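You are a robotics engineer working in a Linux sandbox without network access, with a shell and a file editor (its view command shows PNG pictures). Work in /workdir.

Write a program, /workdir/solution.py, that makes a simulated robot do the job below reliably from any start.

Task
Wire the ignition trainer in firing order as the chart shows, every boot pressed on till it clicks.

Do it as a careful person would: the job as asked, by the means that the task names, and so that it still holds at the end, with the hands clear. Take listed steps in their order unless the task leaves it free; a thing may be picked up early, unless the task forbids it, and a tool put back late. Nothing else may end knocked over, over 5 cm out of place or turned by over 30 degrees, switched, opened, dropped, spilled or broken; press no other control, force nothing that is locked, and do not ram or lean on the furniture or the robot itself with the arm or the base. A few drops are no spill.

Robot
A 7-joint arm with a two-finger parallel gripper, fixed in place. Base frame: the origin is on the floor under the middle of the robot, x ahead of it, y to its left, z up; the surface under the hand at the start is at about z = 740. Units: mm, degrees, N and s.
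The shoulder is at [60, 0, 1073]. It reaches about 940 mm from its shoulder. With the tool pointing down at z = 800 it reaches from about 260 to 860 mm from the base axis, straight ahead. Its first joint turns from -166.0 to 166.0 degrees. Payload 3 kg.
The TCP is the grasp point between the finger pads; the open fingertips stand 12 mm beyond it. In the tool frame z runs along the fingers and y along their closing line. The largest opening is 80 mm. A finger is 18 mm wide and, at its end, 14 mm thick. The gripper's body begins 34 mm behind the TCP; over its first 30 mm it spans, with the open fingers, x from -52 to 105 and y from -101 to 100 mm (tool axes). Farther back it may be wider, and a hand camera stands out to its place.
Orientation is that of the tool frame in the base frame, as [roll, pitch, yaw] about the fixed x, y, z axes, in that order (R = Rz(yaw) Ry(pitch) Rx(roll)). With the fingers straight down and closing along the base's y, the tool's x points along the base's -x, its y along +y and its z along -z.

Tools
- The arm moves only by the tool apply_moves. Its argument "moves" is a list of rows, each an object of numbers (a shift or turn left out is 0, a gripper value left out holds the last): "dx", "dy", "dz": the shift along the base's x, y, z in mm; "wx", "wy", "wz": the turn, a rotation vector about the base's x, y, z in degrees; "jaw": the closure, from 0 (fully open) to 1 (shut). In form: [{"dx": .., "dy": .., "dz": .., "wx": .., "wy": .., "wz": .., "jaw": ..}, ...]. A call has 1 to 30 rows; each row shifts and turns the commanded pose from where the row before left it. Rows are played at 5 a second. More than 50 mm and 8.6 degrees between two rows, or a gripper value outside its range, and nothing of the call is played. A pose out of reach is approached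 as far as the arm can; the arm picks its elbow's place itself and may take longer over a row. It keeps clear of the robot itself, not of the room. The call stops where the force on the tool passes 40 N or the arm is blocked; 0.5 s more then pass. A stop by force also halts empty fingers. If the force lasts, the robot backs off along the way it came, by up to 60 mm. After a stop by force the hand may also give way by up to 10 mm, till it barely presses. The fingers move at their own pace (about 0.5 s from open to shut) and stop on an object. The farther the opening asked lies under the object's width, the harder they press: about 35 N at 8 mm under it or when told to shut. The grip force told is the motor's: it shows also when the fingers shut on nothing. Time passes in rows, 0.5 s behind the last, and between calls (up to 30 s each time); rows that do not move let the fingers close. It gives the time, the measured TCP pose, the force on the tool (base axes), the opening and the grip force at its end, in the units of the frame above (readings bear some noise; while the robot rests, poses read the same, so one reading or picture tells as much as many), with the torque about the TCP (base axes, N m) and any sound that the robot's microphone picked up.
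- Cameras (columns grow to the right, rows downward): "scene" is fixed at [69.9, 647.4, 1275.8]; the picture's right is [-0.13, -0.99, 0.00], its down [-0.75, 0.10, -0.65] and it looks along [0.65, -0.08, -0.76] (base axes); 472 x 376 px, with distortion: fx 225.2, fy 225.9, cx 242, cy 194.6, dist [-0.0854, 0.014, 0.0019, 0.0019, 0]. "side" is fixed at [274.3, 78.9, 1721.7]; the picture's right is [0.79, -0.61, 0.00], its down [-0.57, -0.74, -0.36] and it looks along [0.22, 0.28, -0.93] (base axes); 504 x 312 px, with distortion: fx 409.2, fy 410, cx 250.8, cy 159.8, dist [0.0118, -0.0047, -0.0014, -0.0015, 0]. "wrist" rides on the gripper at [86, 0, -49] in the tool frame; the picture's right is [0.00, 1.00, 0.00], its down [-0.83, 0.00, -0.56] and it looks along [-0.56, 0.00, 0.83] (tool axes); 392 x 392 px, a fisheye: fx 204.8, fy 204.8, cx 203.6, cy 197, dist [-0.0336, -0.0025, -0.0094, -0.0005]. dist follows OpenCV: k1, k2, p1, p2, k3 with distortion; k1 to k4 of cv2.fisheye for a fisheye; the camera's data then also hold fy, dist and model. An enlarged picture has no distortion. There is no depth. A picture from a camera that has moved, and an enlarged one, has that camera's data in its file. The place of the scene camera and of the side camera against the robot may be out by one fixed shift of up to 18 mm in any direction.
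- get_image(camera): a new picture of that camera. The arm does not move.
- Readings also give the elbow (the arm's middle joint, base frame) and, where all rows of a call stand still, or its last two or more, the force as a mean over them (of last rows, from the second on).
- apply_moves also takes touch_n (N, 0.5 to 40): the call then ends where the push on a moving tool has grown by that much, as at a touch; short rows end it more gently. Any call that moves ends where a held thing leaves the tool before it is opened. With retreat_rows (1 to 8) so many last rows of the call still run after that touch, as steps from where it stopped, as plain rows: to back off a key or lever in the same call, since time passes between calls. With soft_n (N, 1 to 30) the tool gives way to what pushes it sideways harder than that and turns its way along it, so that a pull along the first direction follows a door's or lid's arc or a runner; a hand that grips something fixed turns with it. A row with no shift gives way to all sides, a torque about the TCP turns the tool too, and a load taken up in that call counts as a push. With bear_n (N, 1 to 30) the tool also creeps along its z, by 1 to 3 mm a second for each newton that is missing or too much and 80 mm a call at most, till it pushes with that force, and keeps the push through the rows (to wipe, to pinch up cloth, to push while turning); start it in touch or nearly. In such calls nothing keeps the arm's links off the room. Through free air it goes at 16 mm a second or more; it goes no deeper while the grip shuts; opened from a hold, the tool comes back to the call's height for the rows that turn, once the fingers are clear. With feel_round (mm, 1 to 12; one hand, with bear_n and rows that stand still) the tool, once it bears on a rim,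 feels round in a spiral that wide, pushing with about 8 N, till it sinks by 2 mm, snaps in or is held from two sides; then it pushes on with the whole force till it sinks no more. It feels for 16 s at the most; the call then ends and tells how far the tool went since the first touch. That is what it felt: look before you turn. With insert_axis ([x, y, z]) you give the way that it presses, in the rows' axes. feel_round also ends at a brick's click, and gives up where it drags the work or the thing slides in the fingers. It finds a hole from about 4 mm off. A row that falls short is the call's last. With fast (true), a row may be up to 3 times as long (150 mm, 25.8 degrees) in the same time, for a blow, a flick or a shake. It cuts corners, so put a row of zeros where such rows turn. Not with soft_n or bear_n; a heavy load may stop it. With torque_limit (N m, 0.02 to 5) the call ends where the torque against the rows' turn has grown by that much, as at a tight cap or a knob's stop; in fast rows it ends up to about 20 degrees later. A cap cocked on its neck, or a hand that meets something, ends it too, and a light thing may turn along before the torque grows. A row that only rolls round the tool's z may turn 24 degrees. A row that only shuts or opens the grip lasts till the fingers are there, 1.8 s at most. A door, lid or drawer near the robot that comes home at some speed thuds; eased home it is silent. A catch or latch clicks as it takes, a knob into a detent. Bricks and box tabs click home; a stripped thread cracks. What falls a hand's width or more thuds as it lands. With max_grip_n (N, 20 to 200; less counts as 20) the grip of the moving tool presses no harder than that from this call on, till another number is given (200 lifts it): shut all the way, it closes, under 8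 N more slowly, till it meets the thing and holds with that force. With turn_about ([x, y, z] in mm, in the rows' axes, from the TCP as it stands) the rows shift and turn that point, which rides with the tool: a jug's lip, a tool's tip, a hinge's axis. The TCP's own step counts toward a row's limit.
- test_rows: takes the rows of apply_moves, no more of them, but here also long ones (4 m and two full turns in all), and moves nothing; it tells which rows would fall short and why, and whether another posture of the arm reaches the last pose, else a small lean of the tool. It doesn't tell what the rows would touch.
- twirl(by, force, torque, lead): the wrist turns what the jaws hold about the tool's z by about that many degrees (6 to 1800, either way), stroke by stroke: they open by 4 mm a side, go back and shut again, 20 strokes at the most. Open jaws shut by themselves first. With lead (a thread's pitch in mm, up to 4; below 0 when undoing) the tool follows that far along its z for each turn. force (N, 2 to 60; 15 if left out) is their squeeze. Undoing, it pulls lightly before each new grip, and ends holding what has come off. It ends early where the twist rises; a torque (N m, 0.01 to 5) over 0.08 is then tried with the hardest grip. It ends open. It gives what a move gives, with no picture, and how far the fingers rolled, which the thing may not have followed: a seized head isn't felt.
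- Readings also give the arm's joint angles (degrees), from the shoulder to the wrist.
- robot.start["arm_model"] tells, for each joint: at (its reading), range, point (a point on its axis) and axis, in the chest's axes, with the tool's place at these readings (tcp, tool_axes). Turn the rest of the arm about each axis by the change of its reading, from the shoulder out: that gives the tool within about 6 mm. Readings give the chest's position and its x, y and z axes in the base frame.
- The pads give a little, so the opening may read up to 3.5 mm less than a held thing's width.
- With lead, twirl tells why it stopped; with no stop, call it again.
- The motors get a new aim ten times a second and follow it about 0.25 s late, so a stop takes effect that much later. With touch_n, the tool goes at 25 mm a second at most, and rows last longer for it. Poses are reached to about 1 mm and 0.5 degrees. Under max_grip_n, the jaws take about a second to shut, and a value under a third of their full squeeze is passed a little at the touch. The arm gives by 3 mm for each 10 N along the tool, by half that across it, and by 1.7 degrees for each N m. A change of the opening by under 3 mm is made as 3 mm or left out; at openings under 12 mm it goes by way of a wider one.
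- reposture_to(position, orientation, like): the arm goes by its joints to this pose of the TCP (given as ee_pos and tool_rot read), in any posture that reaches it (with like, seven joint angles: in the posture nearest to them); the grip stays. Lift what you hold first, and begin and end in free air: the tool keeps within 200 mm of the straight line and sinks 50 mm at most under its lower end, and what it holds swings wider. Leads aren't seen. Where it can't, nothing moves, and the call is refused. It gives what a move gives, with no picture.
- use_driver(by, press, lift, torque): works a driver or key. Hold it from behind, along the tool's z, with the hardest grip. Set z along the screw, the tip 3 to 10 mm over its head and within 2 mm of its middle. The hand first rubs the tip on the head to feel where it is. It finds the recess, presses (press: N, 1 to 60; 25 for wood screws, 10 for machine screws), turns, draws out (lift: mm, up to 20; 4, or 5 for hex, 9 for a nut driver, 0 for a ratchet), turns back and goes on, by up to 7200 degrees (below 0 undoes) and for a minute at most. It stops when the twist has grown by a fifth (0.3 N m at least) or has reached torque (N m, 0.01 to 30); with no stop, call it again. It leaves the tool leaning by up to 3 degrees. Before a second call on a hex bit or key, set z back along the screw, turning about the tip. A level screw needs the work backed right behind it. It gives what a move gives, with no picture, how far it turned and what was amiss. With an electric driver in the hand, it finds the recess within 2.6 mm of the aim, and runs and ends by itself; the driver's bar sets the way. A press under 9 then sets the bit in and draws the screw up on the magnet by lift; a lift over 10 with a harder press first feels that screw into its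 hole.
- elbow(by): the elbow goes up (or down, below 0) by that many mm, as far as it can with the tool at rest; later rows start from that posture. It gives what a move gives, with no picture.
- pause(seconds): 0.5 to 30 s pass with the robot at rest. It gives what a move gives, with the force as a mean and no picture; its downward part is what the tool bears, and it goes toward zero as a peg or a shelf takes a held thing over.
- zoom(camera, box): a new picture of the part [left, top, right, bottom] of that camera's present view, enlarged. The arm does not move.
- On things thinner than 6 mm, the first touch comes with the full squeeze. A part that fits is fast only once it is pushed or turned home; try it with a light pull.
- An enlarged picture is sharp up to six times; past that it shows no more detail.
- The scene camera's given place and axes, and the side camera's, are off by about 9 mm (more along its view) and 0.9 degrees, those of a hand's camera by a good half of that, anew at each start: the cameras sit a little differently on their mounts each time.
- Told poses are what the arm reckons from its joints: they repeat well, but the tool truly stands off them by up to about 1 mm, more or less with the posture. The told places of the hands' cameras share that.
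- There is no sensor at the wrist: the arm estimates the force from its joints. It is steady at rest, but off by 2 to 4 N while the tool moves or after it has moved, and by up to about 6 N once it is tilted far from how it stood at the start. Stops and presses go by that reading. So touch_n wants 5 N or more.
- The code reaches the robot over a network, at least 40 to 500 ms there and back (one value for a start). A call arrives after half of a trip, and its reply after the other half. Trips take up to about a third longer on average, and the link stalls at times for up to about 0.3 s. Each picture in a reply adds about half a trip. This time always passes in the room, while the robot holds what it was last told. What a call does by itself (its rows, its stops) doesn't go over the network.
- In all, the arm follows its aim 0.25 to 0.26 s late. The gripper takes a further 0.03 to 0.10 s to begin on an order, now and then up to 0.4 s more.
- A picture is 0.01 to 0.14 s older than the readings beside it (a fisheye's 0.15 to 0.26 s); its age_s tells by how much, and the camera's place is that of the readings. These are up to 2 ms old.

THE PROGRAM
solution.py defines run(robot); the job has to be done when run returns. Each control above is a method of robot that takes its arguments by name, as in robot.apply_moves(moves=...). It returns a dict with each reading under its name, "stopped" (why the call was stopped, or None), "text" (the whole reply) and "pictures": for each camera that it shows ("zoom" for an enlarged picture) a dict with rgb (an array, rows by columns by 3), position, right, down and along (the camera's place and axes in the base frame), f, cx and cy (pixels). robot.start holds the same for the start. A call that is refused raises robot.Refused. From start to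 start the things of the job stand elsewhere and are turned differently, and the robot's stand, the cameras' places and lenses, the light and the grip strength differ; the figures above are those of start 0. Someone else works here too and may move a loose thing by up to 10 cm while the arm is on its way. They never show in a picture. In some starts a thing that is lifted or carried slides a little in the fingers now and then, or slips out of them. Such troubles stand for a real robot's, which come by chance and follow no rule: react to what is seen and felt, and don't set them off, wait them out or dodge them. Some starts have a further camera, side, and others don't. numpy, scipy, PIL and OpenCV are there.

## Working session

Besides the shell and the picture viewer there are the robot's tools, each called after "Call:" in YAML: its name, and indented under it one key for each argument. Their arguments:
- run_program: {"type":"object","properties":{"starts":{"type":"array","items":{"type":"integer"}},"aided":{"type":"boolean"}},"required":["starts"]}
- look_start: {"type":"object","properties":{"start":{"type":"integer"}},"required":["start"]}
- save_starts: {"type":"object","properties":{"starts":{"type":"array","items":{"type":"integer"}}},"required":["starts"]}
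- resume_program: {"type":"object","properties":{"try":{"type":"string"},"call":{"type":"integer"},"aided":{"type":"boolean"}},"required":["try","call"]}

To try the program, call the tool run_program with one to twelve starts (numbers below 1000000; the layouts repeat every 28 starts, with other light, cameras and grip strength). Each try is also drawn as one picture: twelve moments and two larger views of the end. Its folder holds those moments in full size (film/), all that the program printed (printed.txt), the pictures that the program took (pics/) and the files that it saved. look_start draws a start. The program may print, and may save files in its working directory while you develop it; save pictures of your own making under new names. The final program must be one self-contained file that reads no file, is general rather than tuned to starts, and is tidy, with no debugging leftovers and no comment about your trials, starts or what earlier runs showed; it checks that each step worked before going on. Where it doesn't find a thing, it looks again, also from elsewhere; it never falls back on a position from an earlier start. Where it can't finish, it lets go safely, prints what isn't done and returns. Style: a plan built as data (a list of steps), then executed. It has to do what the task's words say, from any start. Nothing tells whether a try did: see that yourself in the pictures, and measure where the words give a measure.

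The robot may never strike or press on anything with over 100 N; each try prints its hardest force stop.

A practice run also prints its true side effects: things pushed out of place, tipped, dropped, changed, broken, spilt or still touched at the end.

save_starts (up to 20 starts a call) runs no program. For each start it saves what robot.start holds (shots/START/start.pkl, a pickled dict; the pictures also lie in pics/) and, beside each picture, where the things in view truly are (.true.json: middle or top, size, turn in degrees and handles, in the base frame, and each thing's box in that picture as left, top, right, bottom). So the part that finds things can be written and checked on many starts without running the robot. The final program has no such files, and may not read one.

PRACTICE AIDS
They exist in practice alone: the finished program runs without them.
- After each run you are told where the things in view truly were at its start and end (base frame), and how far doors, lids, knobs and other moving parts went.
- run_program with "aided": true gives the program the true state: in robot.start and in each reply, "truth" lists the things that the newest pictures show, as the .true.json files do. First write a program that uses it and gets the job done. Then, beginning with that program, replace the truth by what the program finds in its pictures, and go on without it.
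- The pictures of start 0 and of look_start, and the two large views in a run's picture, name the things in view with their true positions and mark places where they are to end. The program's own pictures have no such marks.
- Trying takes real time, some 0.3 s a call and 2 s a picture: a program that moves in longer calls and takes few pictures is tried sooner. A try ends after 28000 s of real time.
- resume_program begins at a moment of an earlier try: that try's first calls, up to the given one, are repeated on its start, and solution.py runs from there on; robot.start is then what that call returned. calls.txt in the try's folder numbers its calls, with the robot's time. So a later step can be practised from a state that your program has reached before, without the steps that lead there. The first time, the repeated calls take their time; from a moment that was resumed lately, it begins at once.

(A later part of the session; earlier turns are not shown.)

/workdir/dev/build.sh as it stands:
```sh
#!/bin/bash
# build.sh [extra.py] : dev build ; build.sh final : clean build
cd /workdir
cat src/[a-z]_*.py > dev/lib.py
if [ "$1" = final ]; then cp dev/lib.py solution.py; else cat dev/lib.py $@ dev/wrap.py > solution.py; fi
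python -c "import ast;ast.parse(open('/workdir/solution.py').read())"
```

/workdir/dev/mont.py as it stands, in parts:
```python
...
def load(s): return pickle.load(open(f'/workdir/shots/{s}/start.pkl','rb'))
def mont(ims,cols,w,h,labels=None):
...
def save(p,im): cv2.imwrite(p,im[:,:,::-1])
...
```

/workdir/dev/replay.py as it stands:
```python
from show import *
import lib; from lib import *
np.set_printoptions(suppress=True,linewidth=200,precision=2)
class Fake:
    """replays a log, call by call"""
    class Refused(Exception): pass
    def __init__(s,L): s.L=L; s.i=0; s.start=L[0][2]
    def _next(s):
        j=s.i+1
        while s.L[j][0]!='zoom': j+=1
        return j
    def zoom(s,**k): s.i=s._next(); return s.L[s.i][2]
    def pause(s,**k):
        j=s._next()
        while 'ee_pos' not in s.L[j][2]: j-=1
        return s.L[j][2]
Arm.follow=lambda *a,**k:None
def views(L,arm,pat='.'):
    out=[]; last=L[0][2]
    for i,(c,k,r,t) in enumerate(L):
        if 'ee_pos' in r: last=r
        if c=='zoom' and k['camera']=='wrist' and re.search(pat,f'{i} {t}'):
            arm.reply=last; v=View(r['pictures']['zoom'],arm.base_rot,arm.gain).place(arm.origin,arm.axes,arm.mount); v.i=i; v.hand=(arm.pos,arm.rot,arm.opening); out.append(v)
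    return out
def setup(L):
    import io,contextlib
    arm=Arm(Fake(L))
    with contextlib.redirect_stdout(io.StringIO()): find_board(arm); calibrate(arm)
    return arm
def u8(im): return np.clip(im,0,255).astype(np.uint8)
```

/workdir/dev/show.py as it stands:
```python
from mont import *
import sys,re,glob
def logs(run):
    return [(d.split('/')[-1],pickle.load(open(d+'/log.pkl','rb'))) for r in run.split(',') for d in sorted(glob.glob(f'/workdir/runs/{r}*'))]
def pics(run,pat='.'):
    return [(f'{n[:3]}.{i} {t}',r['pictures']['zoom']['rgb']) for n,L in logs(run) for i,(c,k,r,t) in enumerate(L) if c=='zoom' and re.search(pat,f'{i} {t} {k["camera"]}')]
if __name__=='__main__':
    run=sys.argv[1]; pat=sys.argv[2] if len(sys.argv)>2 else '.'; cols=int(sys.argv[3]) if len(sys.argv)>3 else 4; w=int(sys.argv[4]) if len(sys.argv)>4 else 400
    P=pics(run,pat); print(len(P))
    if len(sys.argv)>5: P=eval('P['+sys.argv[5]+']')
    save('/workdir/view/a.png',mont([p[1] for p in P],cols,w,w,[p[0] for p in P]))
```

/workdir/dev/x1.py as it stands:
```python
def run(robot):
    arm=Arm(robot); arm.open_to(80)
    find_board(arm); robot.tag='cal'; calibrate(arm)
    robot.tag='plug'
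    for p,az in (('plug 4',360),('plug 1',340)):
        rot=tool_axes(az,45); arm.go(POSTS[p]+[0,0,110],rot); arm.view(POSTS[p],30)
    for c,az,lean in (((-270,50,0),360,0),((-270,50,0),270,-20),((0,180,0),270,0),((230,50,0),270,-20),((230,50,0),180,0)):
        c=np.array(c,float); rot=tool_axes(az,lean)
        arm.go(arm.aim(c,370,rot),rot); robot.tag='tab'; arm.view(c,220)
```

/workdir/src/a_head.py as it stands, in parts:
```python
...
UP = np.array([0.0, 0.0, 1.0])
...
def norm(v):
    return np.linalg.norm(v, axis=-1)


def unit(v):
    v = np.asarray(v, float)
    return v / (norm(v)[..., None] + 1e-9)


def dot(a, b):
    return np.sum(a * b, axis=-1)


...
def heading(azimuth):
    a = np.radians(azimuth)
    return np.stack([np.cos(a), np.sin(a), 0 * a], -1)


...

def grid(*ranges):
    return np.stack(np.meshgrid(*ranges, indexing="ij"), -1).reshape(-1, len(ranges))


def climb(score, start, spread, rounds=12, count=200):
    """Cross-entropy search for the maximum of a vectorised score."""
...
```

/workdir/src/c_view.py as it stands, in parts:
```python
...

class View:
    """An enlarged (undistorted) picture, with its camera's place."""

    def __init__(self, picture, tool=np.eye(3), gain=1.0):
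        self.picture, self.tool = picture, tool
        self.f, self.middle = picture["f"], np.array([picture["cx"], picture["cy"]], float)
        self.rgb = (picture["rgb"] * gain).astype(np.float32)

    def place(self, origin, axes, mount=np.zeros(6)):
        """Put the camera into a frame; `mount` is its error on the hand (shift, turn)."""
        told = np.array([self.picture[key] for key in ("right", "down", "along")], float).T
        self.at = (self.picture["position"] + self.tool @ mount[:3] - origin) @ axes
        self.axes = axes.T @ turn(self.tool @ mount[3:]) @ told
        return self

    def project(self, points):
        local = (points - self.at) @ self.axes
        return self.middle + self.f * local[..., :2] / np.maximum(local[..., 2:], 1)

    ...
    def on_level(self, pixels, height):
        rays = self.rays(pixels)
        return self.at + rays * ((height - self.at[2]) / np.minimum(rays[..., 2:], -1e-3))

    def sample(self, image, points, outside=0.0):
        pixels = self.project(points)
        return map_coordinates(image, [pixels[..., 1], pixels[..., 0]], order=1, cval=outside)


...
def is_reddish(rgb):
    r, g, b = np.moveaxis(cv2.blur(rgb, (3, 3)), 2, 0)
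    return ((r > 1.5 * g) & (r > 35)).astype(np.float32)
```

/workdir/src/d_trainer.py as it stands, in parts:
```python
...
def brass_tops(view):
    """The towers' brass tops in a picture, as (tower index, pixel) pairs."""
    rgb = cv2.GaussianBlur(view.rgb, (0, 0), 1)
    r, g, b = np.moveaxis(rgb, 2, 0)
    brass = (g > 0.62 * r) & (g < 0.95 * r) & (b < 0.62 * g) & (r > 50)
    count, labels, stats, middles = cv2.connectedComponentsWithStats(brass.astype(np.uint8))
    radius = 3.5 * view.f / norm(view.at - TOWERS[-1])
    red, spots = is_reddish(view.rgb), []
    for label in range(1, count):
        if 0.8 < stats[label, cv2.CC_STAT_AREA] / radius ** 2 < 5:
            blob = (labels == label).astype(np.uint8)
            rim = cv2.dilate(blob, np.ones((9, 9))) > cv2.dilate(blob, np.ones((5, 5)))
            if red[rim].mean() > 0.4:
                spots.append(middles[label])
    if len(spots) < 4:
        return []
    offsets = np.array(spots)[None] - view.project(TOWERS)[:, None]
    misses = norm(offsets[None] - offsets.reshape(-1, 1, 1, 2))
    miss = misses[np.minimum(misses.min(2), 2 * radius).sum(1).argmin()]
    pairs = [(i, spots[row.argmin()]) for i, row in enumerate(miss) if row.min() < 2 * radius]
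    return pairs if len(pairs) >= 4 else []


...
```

View /workdir/view/a.png

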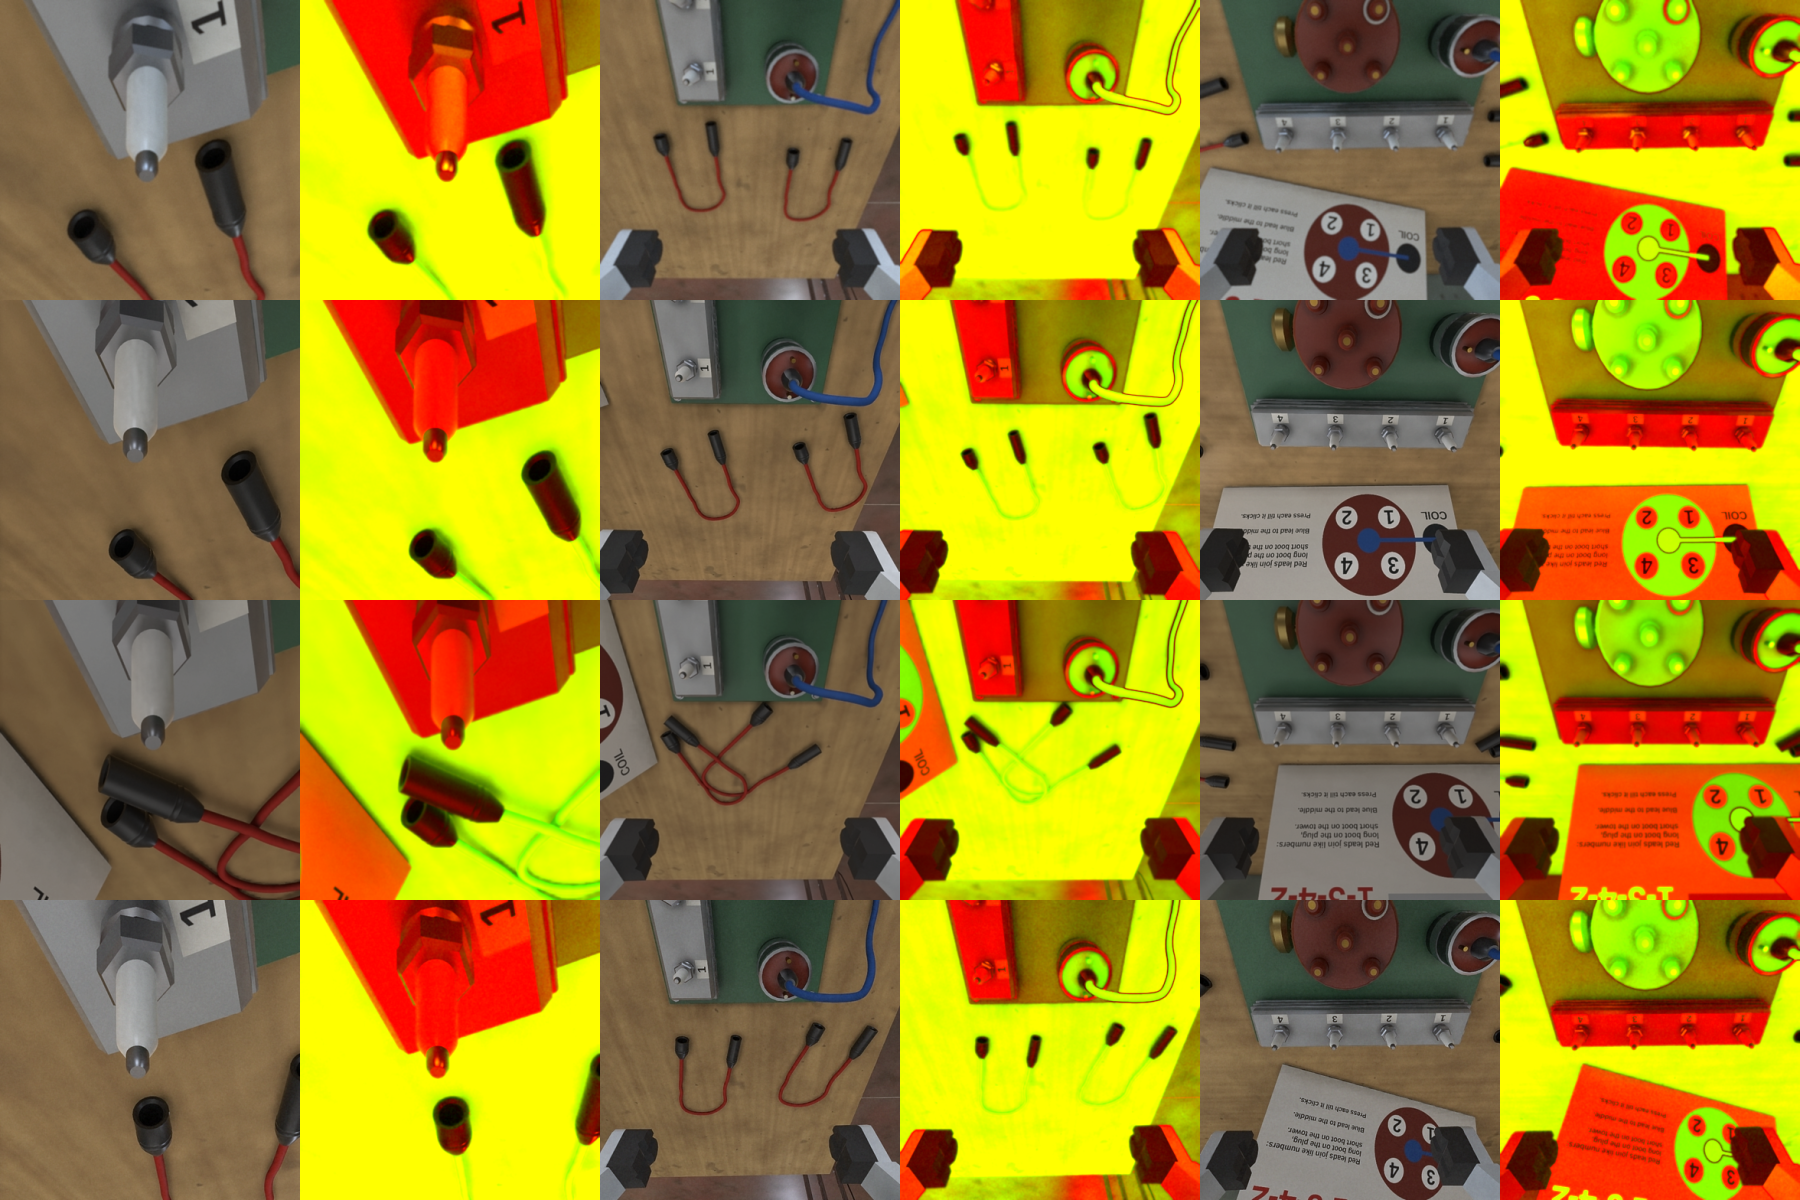

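```bash
cd /workdir/src; python - <<'E'
s=open('d_trainer.py').read()
s=s.replace("    red, spots = is_reddish(view.rgb), []\n","    spots = []\n")
s=s.replace("if red[rim].mean() > 0.4:","if np.median(g[rim]) < 0.75 * g[blob > 0].mean():")
s=s.replace("b < 0.62 * g","b < 0.58 * g")
open('d_trainer.py','w').write(s)
s=open('c_view.py').read()
s=s.replace('''astype(np.float32)

    def place''','''astype(np.float32)
        r, g, b = np.moveaxis(cv2.GaussianBlur(self.rgb, (0, 0), 0.7), 2, 0)
        most, least = np.max([r, g, b], 0), np.min([r, g, b], 0)
        self.rubber = ramp(most, 105, 70) * ramp(most - least - 0.1 * most, 11, 3)
        self.cable = {"red": ramp(r / (np.maximum(g, b) + 3), 1.5, 2.1),
                      "blue": ramp(b / (np.maximum(r, g) + 3), 1.2, 1.5)}

    def place''')
s=s.replace('''class View:''','''def ramp(value, zero, one):
    return np.clip((value - zero) / (one - zero), 0, 1)


class View:''')
s=s.replace('''    def sample(''','''    def sees(self, points):
        pixels = self.project(points)
        inside = np.all((pixels > 0) & (pixels < np.array(self.rubber.shape[::-1]) - 1), -1)
        return inside & ((points - self.at) @ self.axes[:, 2] > 20)

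    def scale(self, points):
        """Pixels to a millimetre at these points."""
        return self.f / np.maximum((points - self.at) @ self.axes[:, 2], 20)

    def sample(''')
open('c_view.py','w').write(s)
E
cat > e_boots.py <<'E'
# ---------------------------------------------------------------- finding boots

LENGTH = {"short": 36.0, "long": 60.0}
RADIUS = {"short": 11.0, "long": 9.0}
TAPER, TAIL_RADIUS = 13.0, 5.3


class Boot(namedtuple("Boot", "kind colour tail axis merit")):
    """A boot: `tail` is where its cable leaves it, `axis` points to its mouth."""

    @property
    def mouth(self):
        return self.tail + LENGTH[self.kind] * self.axis

    @property
    def middle(self):
        return (self.tail + self.mouth) / 2


def outline(kind, tails, axes, eye):
    """Points on the outlines of boots as seen from `eye`, and the outward directions there."""
    length, radius = LENGTH[kind], RADIUS[kind]
    tails, axes = tails[:, None], axes[:, None]
    mouths = tails + length * axes
    side = unit(np.cross(axes, tails - eye))
    away = np.cross(side, axes)
    gap = np.maximum(dot(tails - eye, away), 2 * radius)[..., None]

    stations = np.tile(np.r_[2, 6, 10, np.linspace(TAPER + 6, length - 2, 6)], 2)[:, None]
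    signs = np.repeat([1, -1], 9)[:, None]
    radii = np.interp(stations, [0, TAPER], [TAIL_RADIUS, radius])
    slope = (stations < TAPER) * (radius - TAIL_RADIUS) / TAPER
    centres = tails + stations * axes
    sine = np.clip((slope * dot(centres - eye, axes)[..., None] - radii) / gap, -1, 1)
    radial = signs * np.sqrt(1 - sine ** 2) * side + sine * away
    flanks, flanks_out = centres + radii * radial, unit(radial - slope * axes)

    ray = unit(mouths - eye)
    along = dot(ray, axes)[..., None]
    arc = np.radians(np.linspace(35, 145, 7))[:, None]
    rim = mouths + radius * (np.cos(arc) * side - np.sign(along) * np.sin(arc) * away)
    rim_out = unit(abs(along) * np.cos(arc) * side + np.sin(arc) * unit(axes - along * ray))
    return np.concatenate([flanks, rim], 1), np.concatenate([flanks_out, rim_out], 1)


def boot_score(views, kind, colour, near, blur):
    """A function that rates boot poses (middles and axes) by their outline and their cable."""
    layers = [cv2.GaussianBlur(view.rubber, (0, 0), max(0.5, 0.6 * blur * view.scale(near)))
              for view in views]

    def score(middles, axes):
        tails, total = middles - axes * LENGTH[kind] / 2, 0
        stub = tails[:, None] - np.array([[3], [7], [11]]) * axes[:, None]
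        core = tails[:, None] + np.linspace(8, LENGTH[kind] - 4, 5)[:, None] * axes[:, None]
        for view, layer in zip(views, layers):
            points, outward = outline(kind, tails, axes, view.at)
            reach = max(blur, 1.3 / view.scale(near))
            inner, outer = (view.sample(layer, points + way * outward, np.nan) for way in (-reach, reach))
            total = total + (0.6 * np.nan_to_num(inner - outer).mean(1)
                             + 0.2 * view.sample(layer, core).mean(1)
                             + 0.2 * view.sample(view.cable[colour], stub).mean(1))
        return total / len(views)

    return score


def refine_boot(views, boot, stages=((3, 4, 15), (1, 1.5, 5))):
    """Fit a boot to the pictures, in stages of (blur, spread of its place, of its direction)."""
    views = [view for view in views if view.sees(boot.middle)]
    for blur, shift, tilt in stages if views else ():
        score = boot_score(views, boot.kind, boot.colour, boot.middle, blur)
        across = np.linalg.svd(boot.axis[None])[2][1:]
        best, merit = climb(lambda x: score(x[:, :3], unit(boot.axis + x[:, 3:] @ across)),
                            np.r_[boot.middle, 0, 0], [shift] * 3 + [np.radians(tilt)] * 2)
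        axis = unit(boot.axis + best[3:] @ across)
        boot = boot._replace(tail=best[:3] - axis * LENGTH[boot.kind] / 2, axis=axis, merit=merit)
    return boot


def find_boots(views, places, colour):
    """The boots on `colour` cables that the pictures show at any of these places."""
    depth, seen = np.zeros(len(places)), np.zeros(len(places))
    for view in views:
        inside = cv2.distanceTransform((view.rubber > 0.4).astype(np.uint8), cv2.DIST_L2, 3)
        depth += np.minimum(view.sample(inside, places) / view.scale(places), 6) / 6
        seen += view.sees(places)
    depth = depth / np.maximum(seen, 2)
    places, depth = places[depth > 0.55], depth[depth > 0.55]

    turns = np.arange(150)
    rise = (2 * turns + 1) / 150 - 1
    sphere = heading(137.5 * turns) * np.sqrt(1 - rise ** 2)[:, None] + np.outer(rise, UP)
    axes = np.tile(sphere, (5, 1))
    offsets = axes * np.repeat([-18, -9, 0, 9, 18], len(sphere))[:, None]
    boots = []
    for _ in range(14):
        if not len(places):
            break
        seed = places[depth.argmax()]
        showing, fits = [view for view in views if view.sees(seed)], []
        for kind in LENGTH:
            best = boot_score(showing, kind, colour, seed, 4)(seed + offsets, axes).argmax()
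            tail = seed + offsets[best] - axes[best] * LENGTH[kind] / 2
            fits.append(refine_boot(showing, Boot(kind, colour, tail, axes[best], 0)))
        boot = max(fits, key=lambda fit: fit.merit)
        keep = norm(places - seed) > 16
        cable = np.mean([view.sample(view.cable[colour], boot.tail - np.outer([4, 8], boot.axis))
                         for view in showing])
        if boot.merit > 0.4 and cable > 0.3:
            keep &= off_segment(places, boot.tail, boot.mouth) > 16
            boots.append(boot)
        places, depth = places[keep], depth[keep]
    boots.sort(key=lambda boot: -boot.merit)
    return [boot for i, boot in enumerate(boots)
            if all(off_segment(boot.middle, other.tail, other.mouth) > 12 for other in boots[:i])]


E
python - <<'E'
s=open('a_head.py').read()
s=s.replace('''def grid(''','''def off_segment(points, a, b):
    """Distances of points from the segment between a and b."""
    part = np.clip(dot(points - a, b - a) / dot(b - a, b - a), 0, 1)
    return norm(points - a - part[..., None] * (b - a))


def grid(''')
open('a_head.py','w').write(s)
E
cd ../dev; ./build.sh dev/x1.py; cat >> replay.py <<'E'
def draw(v,boots,k=1):
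    im=cv2.resize(u8(v.rgb*1.3),None,fx=k,fy=k,interpolation=cv2.INTER_CUBIC)
    for b in boots:
        P,_=outline(b.kind,b.tail[None],b.axis[None],v.at)
        for p in v.project(P[0]): cv2.circle(im,tuple((((p+.5)*k-.5)*16).astype(int)),16,(0,255,0) if b.kind=='short' else (0,255,255),-1,shift=4)
    return im
def tr(n):
    import json
    return [t for t in json.load(open(f'/workdir/shots/{int(n.split("start")[1])%28}/pics/000_scene.true.json'))['things'] if 'boot' in t['name']]
E
cat > t1.py <<'E'
from replay import *
import time
ims=[]
for n,L in logs('014'):
    arm=setup(L); print(arm.mount,arm.origin,[len(brass_tops(v)) for v in views(L,arm,'cal')])
    V=views(L,arm,'tab'); T=[(np.array(t['centre'])-arm.origin)@arm.axes for t in tr(n)]
    for W,xs in ((V[:2],np.arange(-450,-180,4.)),(V[3:],np.arange(140,400,4.))):
        t0=time.time(); B=find_boots(W,grid(xs,np.arange(-200,320,4.),[10.]),'red')
        for b in B: print(b.kind,b.middle,b.axis,round(b.merit,2),min((b.middle-t for t in T),key=norm))
        ims+=[draw(v,B) for v in W]
    print(time.time()-t0)
save('/workdir/view/a.png',mont(ims,4,392,392))
E
python t1.py
```

```text
[ 2.18  0.49  0.1  -0.49  0.38  0.6 ] [535.27 296.03 740.6 ] [5, 5, 5, 5, 4, 0]
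long [-276.89 -107.07    5.67] [1.   0.02 0.04] 0.65 [-2.88 -2.26 -2.73]
short [-284.04  -21.1     6.66] [1.   0.04 0.02] 0.64 [-1.83 -0.4  -3.74]
short [-255.83  199.98   -3.95] [ 0.86  0.28 -0.43] 0.64 [ -2.96   4.86 -14.35]
long [-244.12  106.79    4.95] [ 1.   -0.02  0.01] 0.64 [-0.86 -4.23 -3.45]
long [ 207.66 -102.16    9.26] [-0.81  0.59  0.05] 0.69 [-0.56 -1.16  0.86]
short [263.21 -37.61  12.22] [-0.79  0.62 -0.  ] 0.64 [ 0.86 -1.22  1.82]
long [195.35 156.51   0.07] [-0.86 -0.37  0.35] 0.64 [ 11.     5.9  -10.33]
long [200.1   66.13  12.6 ] [-0.95 -0.3   0.09] 0.63 [-0.22 -1.11  4.2 ]
0.6676642894744873
[-3.42  5.84  6.37  0.52  0.17 -0.  ] [500.67 260.65 741.03] [5, 5, 5, 5, 4, 0]
long [-230.34 -111.47   10.52] [0.92 0.39 0.02] 0.7 [-2.01  2.05  2.55]
short [-271.11  -42.06    7.28] [ 0.73  0.31 -0.61] 0.69 [-1.01 -1.35 -2.7 ]
long [-278.39  173.82   22.71] [-0.13  0.48 -0.87] 0.69 [ 6.71 -3.96 12.74]
long [-262.45   95.38   10.01] [0.98 0.19 0.01] 0.69 [-1.45 -1.8   2.04]
long [262.5  -70.36   5.97] [-0.9  -0.43  0.1 ] 0.72 [ 2.96  0.41 -2.01]
short [227.11   9.23   9.5 ] [-0.88 -0.48  0.02] 0.7 [ 1.56  2.23 -0.47]
long [252.29  94.66   8.65] [-1.    0.01  0.01] 0.7 [ 2.06 -0.74  0.68]
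short [264.4  177.66   8.42] [-1.    0.01  0.03] 0.67 [ 3.61 -1.9  -1.55]
0.6868457794189453
[-6.93 -0.05  2.32 -0.26  0.47  0.08] [394.4  366.19 741.17] [5, 5, 5, 5, 4, 0]
long [-234.76  149.77   14.67] [ 0.62  0.74 -0.24] 0.7 [-0.36 -2.96  5.84]
long [-283.63  -39.91    7.82] [ 0.66 -0.75 -0.02] 0.69 [ 0.72  1.89 -0.01]
long [-264.15  175.42   -0.8 ] [ 0.83 -0.03  0.55] 0.67 [-10.64   2.22 -10.63]
short [-204.41   35.94   11.4 ] [ 0.81 -0.59  0.01] 0.66 [1.55 1.97 1.57]
long [219.32 161.53   8.43] [-0.99  0.16  0.06] 0.69 [ 2.6  -3.09  0.6 ]
long [204.69 -30.21  10.13] [-1.   -0.01  0.06] 0.69 [1.85 1.76 2.3 ]
short [243.23 245.13   6.46] [-0.78  0.47 -0.41] 0.68 [ 3.28 -0.84 -3.37]
short [211.88  49.37  11.59] [-1.   -0.05 -0.02] 0.68 [ 2.09 -3.52  1.76]
0.7046389579772949
[ 0.4   0.69  1.69 -1.28 -0.28  0.28] [430.89 260.36 741.66] [5, 5, 5, 5, 4, 0]
long [-259.16 -142.37    3.81] [ 0.95 -0.33 -0.01] 0.72 [-0.5  -1.13 -3.53]
short [-240.09  -56.76    8.19] [ 0.96 -0.28  0.08] 0.71 [ 0.07  2.48 -1.15]
long [-273.91   73.79    6.97] [ 0.98 -0.21  0.01] 0.69 [-1.39  2.87 -0.38]
short [-264.62  153.91    7.68] [ 0.98 -0.2  -0.04] 0.68 [-2.12 -0.44 -1.66]
short [230.85 -59.03  12.47] [-1.    0.04  0.06] 0.68 [1.5  2.27 3.13]
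long [ 219.4  -143.89    8.16] [-1.   -0.01 -0.02] 0.68 [2.9  0.83 0.82]
short [205.41  73.2    8.76] [-0.83 -0.55  0.06] 0.67 [ 1.33  4.36 -0.58]
long [246.56  -2.77  10.95] [-0.81 -0.58  0.08] 0.66 [1.57 1.98 3.61]
0.6984148025512695
```

View /workdir/view/a.png

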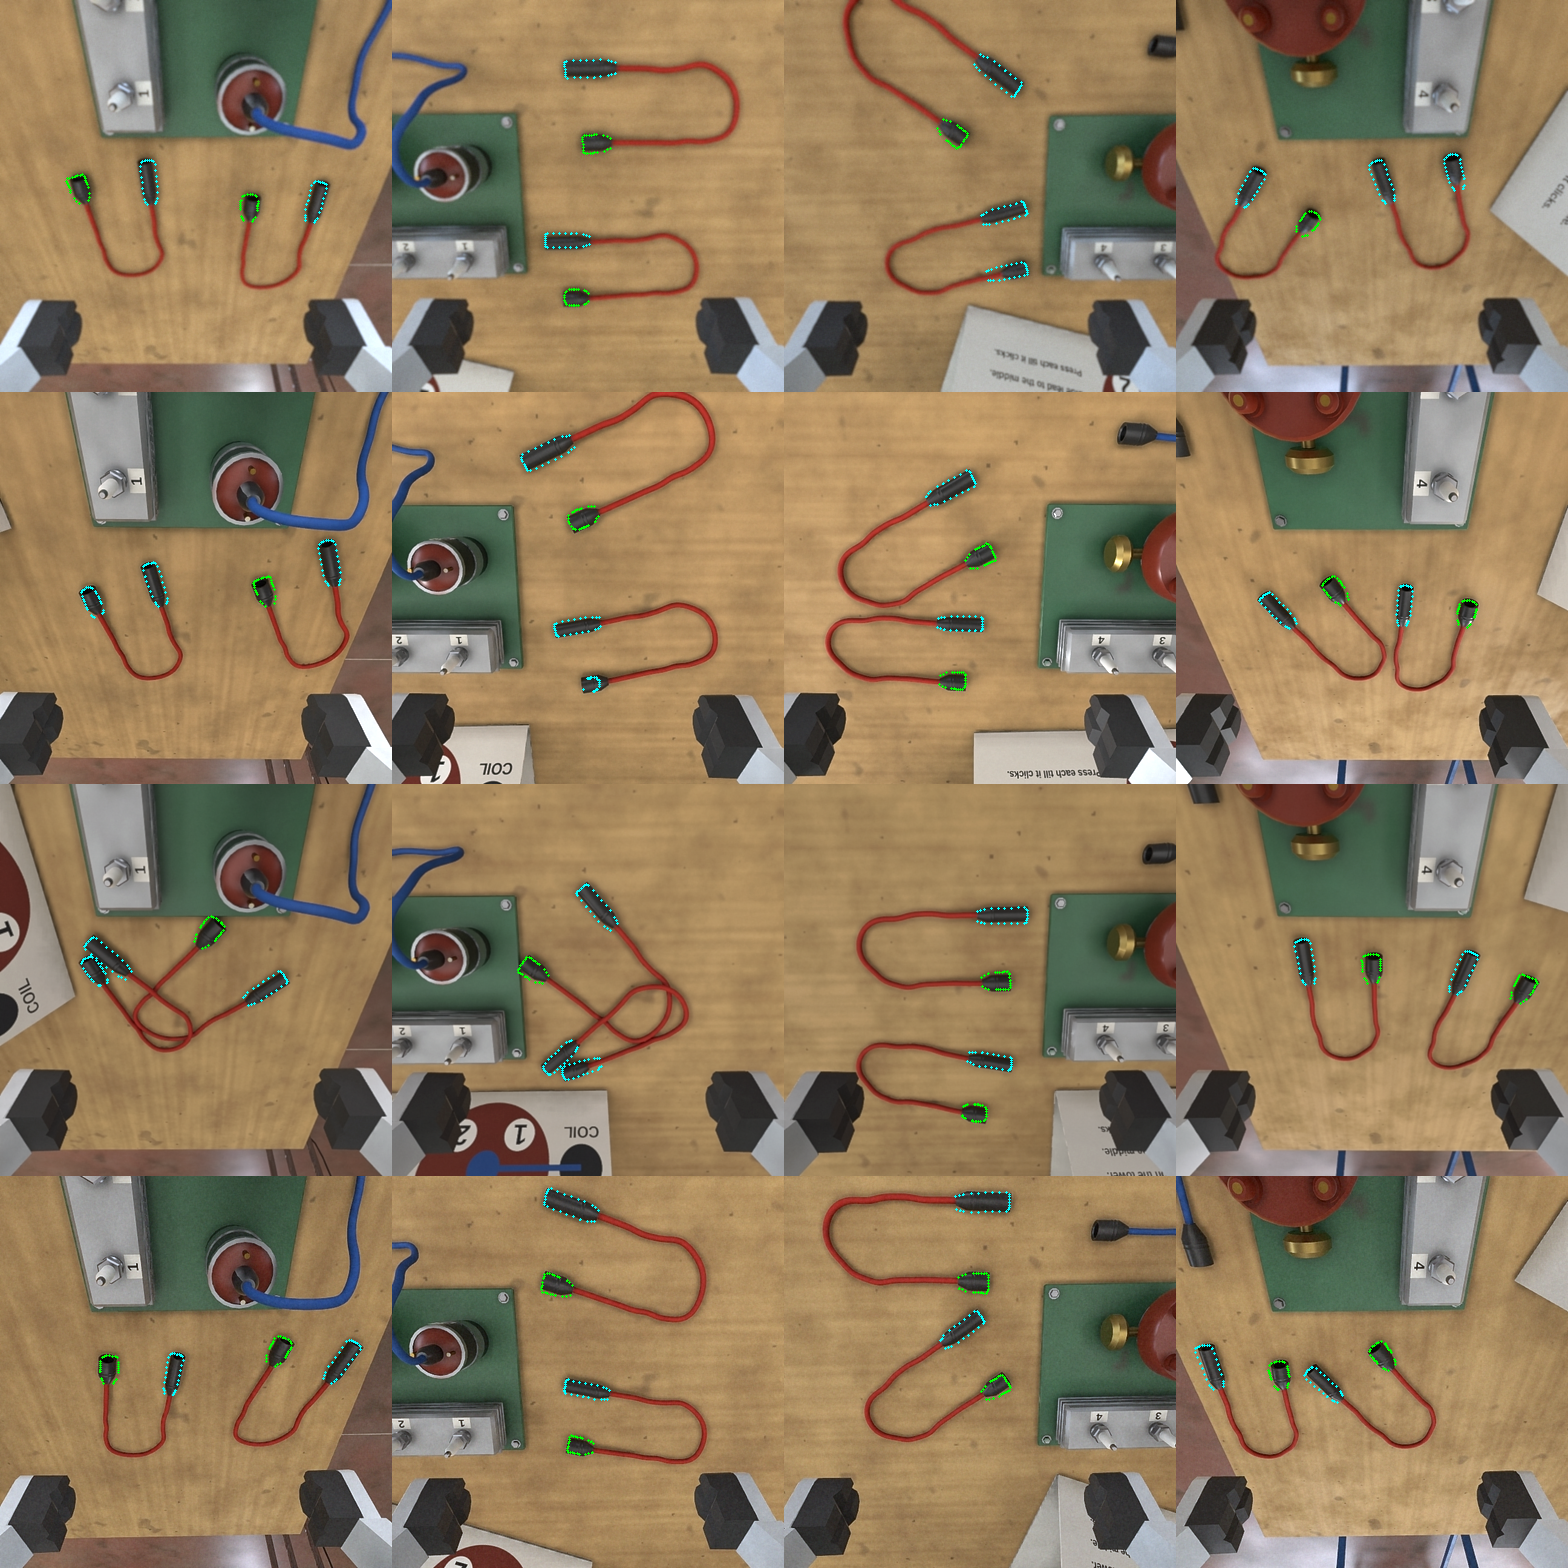

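```bash
cd /workdir/dev; cat > t2.py <<'E'
from replay import *
n,L=logs('014_start15')[0]; arm=setup(L)
v=View([r for c,k,r,t in L if c=='zoom'][0]['pictures']['zoom']).place(arm.origin,arm.axes)
im=u8(v.rgb); g=im.min(2)>130
cs,_=cv2.findContours(g.astype(np.uint8),cv2.RETR_EXTERNAL,cv2.CHAIN_APPROX_NONE)
c=[c for c in cs if cv2.pointPolygonTest(c,tuple(v.project(np.array([0,300,130.]))),False)>0][0]
P=cv2.approxPolyDP(c,4,True)[:,0].astype(float)
for p in P: print(p,v.on_level(p,0),v.on_level(p,265))
print((np.array([765,498,873])-arm.origin)@arm.axes)
v=views(L,arm,'tab')[2]
for p in ([30,245],[325,243]): print(v.on_level(np.array(p,float),0))
E
python t2.py
```

```text
Traceback (most recent call last):
  File "/workdir/dev/t2.py", line 6, in <module>
    c=[c for c in cs if cv2.pointPolygonTest(c,tuple(v.project(np.array([0,300,130.]))),False)>0][0]
      ~~~~~~~~~~~~~~~~~~~~~~~~~~~~~~~~~~~~~~~~~~~~~~~~~~~~~~~~~~~~~~~~~~~~~~~~~~~~~~~~~~~~~~~~~~~^^^
IndexError: list index out of range
```

```bash
cd /workdir/dev; sed -i 's/g=im.min(2)>130/g=im.min(2)>115/; s/^c=\[c for.*/c=min([c for c in cs if cv2.contourArea(c)>800],key=lambda c:norm(c.mean(0)[0]-v.project(np.array([0,300,130.]))))/' t2.py; python t2.py
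```

```text
[239. 108.] [879.22 914.71   0.  ] [212.36 395.07 265.  ]
[167. 141.] [ 78.85 904.89   0.  ] [-192.51  390.1   265.  ]
[207. 206.] [-177.68  274.06    0.  ] [-322.28   71.    265.  ]
[205. 201.] [-161.98  302.05    0.  ] [-314.33   85.16  265.  ]
[215. 192.] [-94.28 306.23   0.  ] [-280.09   87.27  265.  ]
[229. 190.] [-45.76 262.96   0.  ] [-255.54   65.38  265.  ]
[238. 175.] [ 68.56 298.49   0.  ] [-197.71   83.36  265.  ]
[260. 163.] [227.08 265.9    0.  ] [-117.53   66.87  265.  ]
[255. 168.] [171.02 262.06   0.  ] [-145.88   64.93  265.  ]
[260. 161.] [243.97 276.67   0.  ] [-108.99   72.32  265.  ]
[ 18.84 354.75 131.97]
[240.03 271.62   0.  ]
[-191.18  258.86    0.  ]
```

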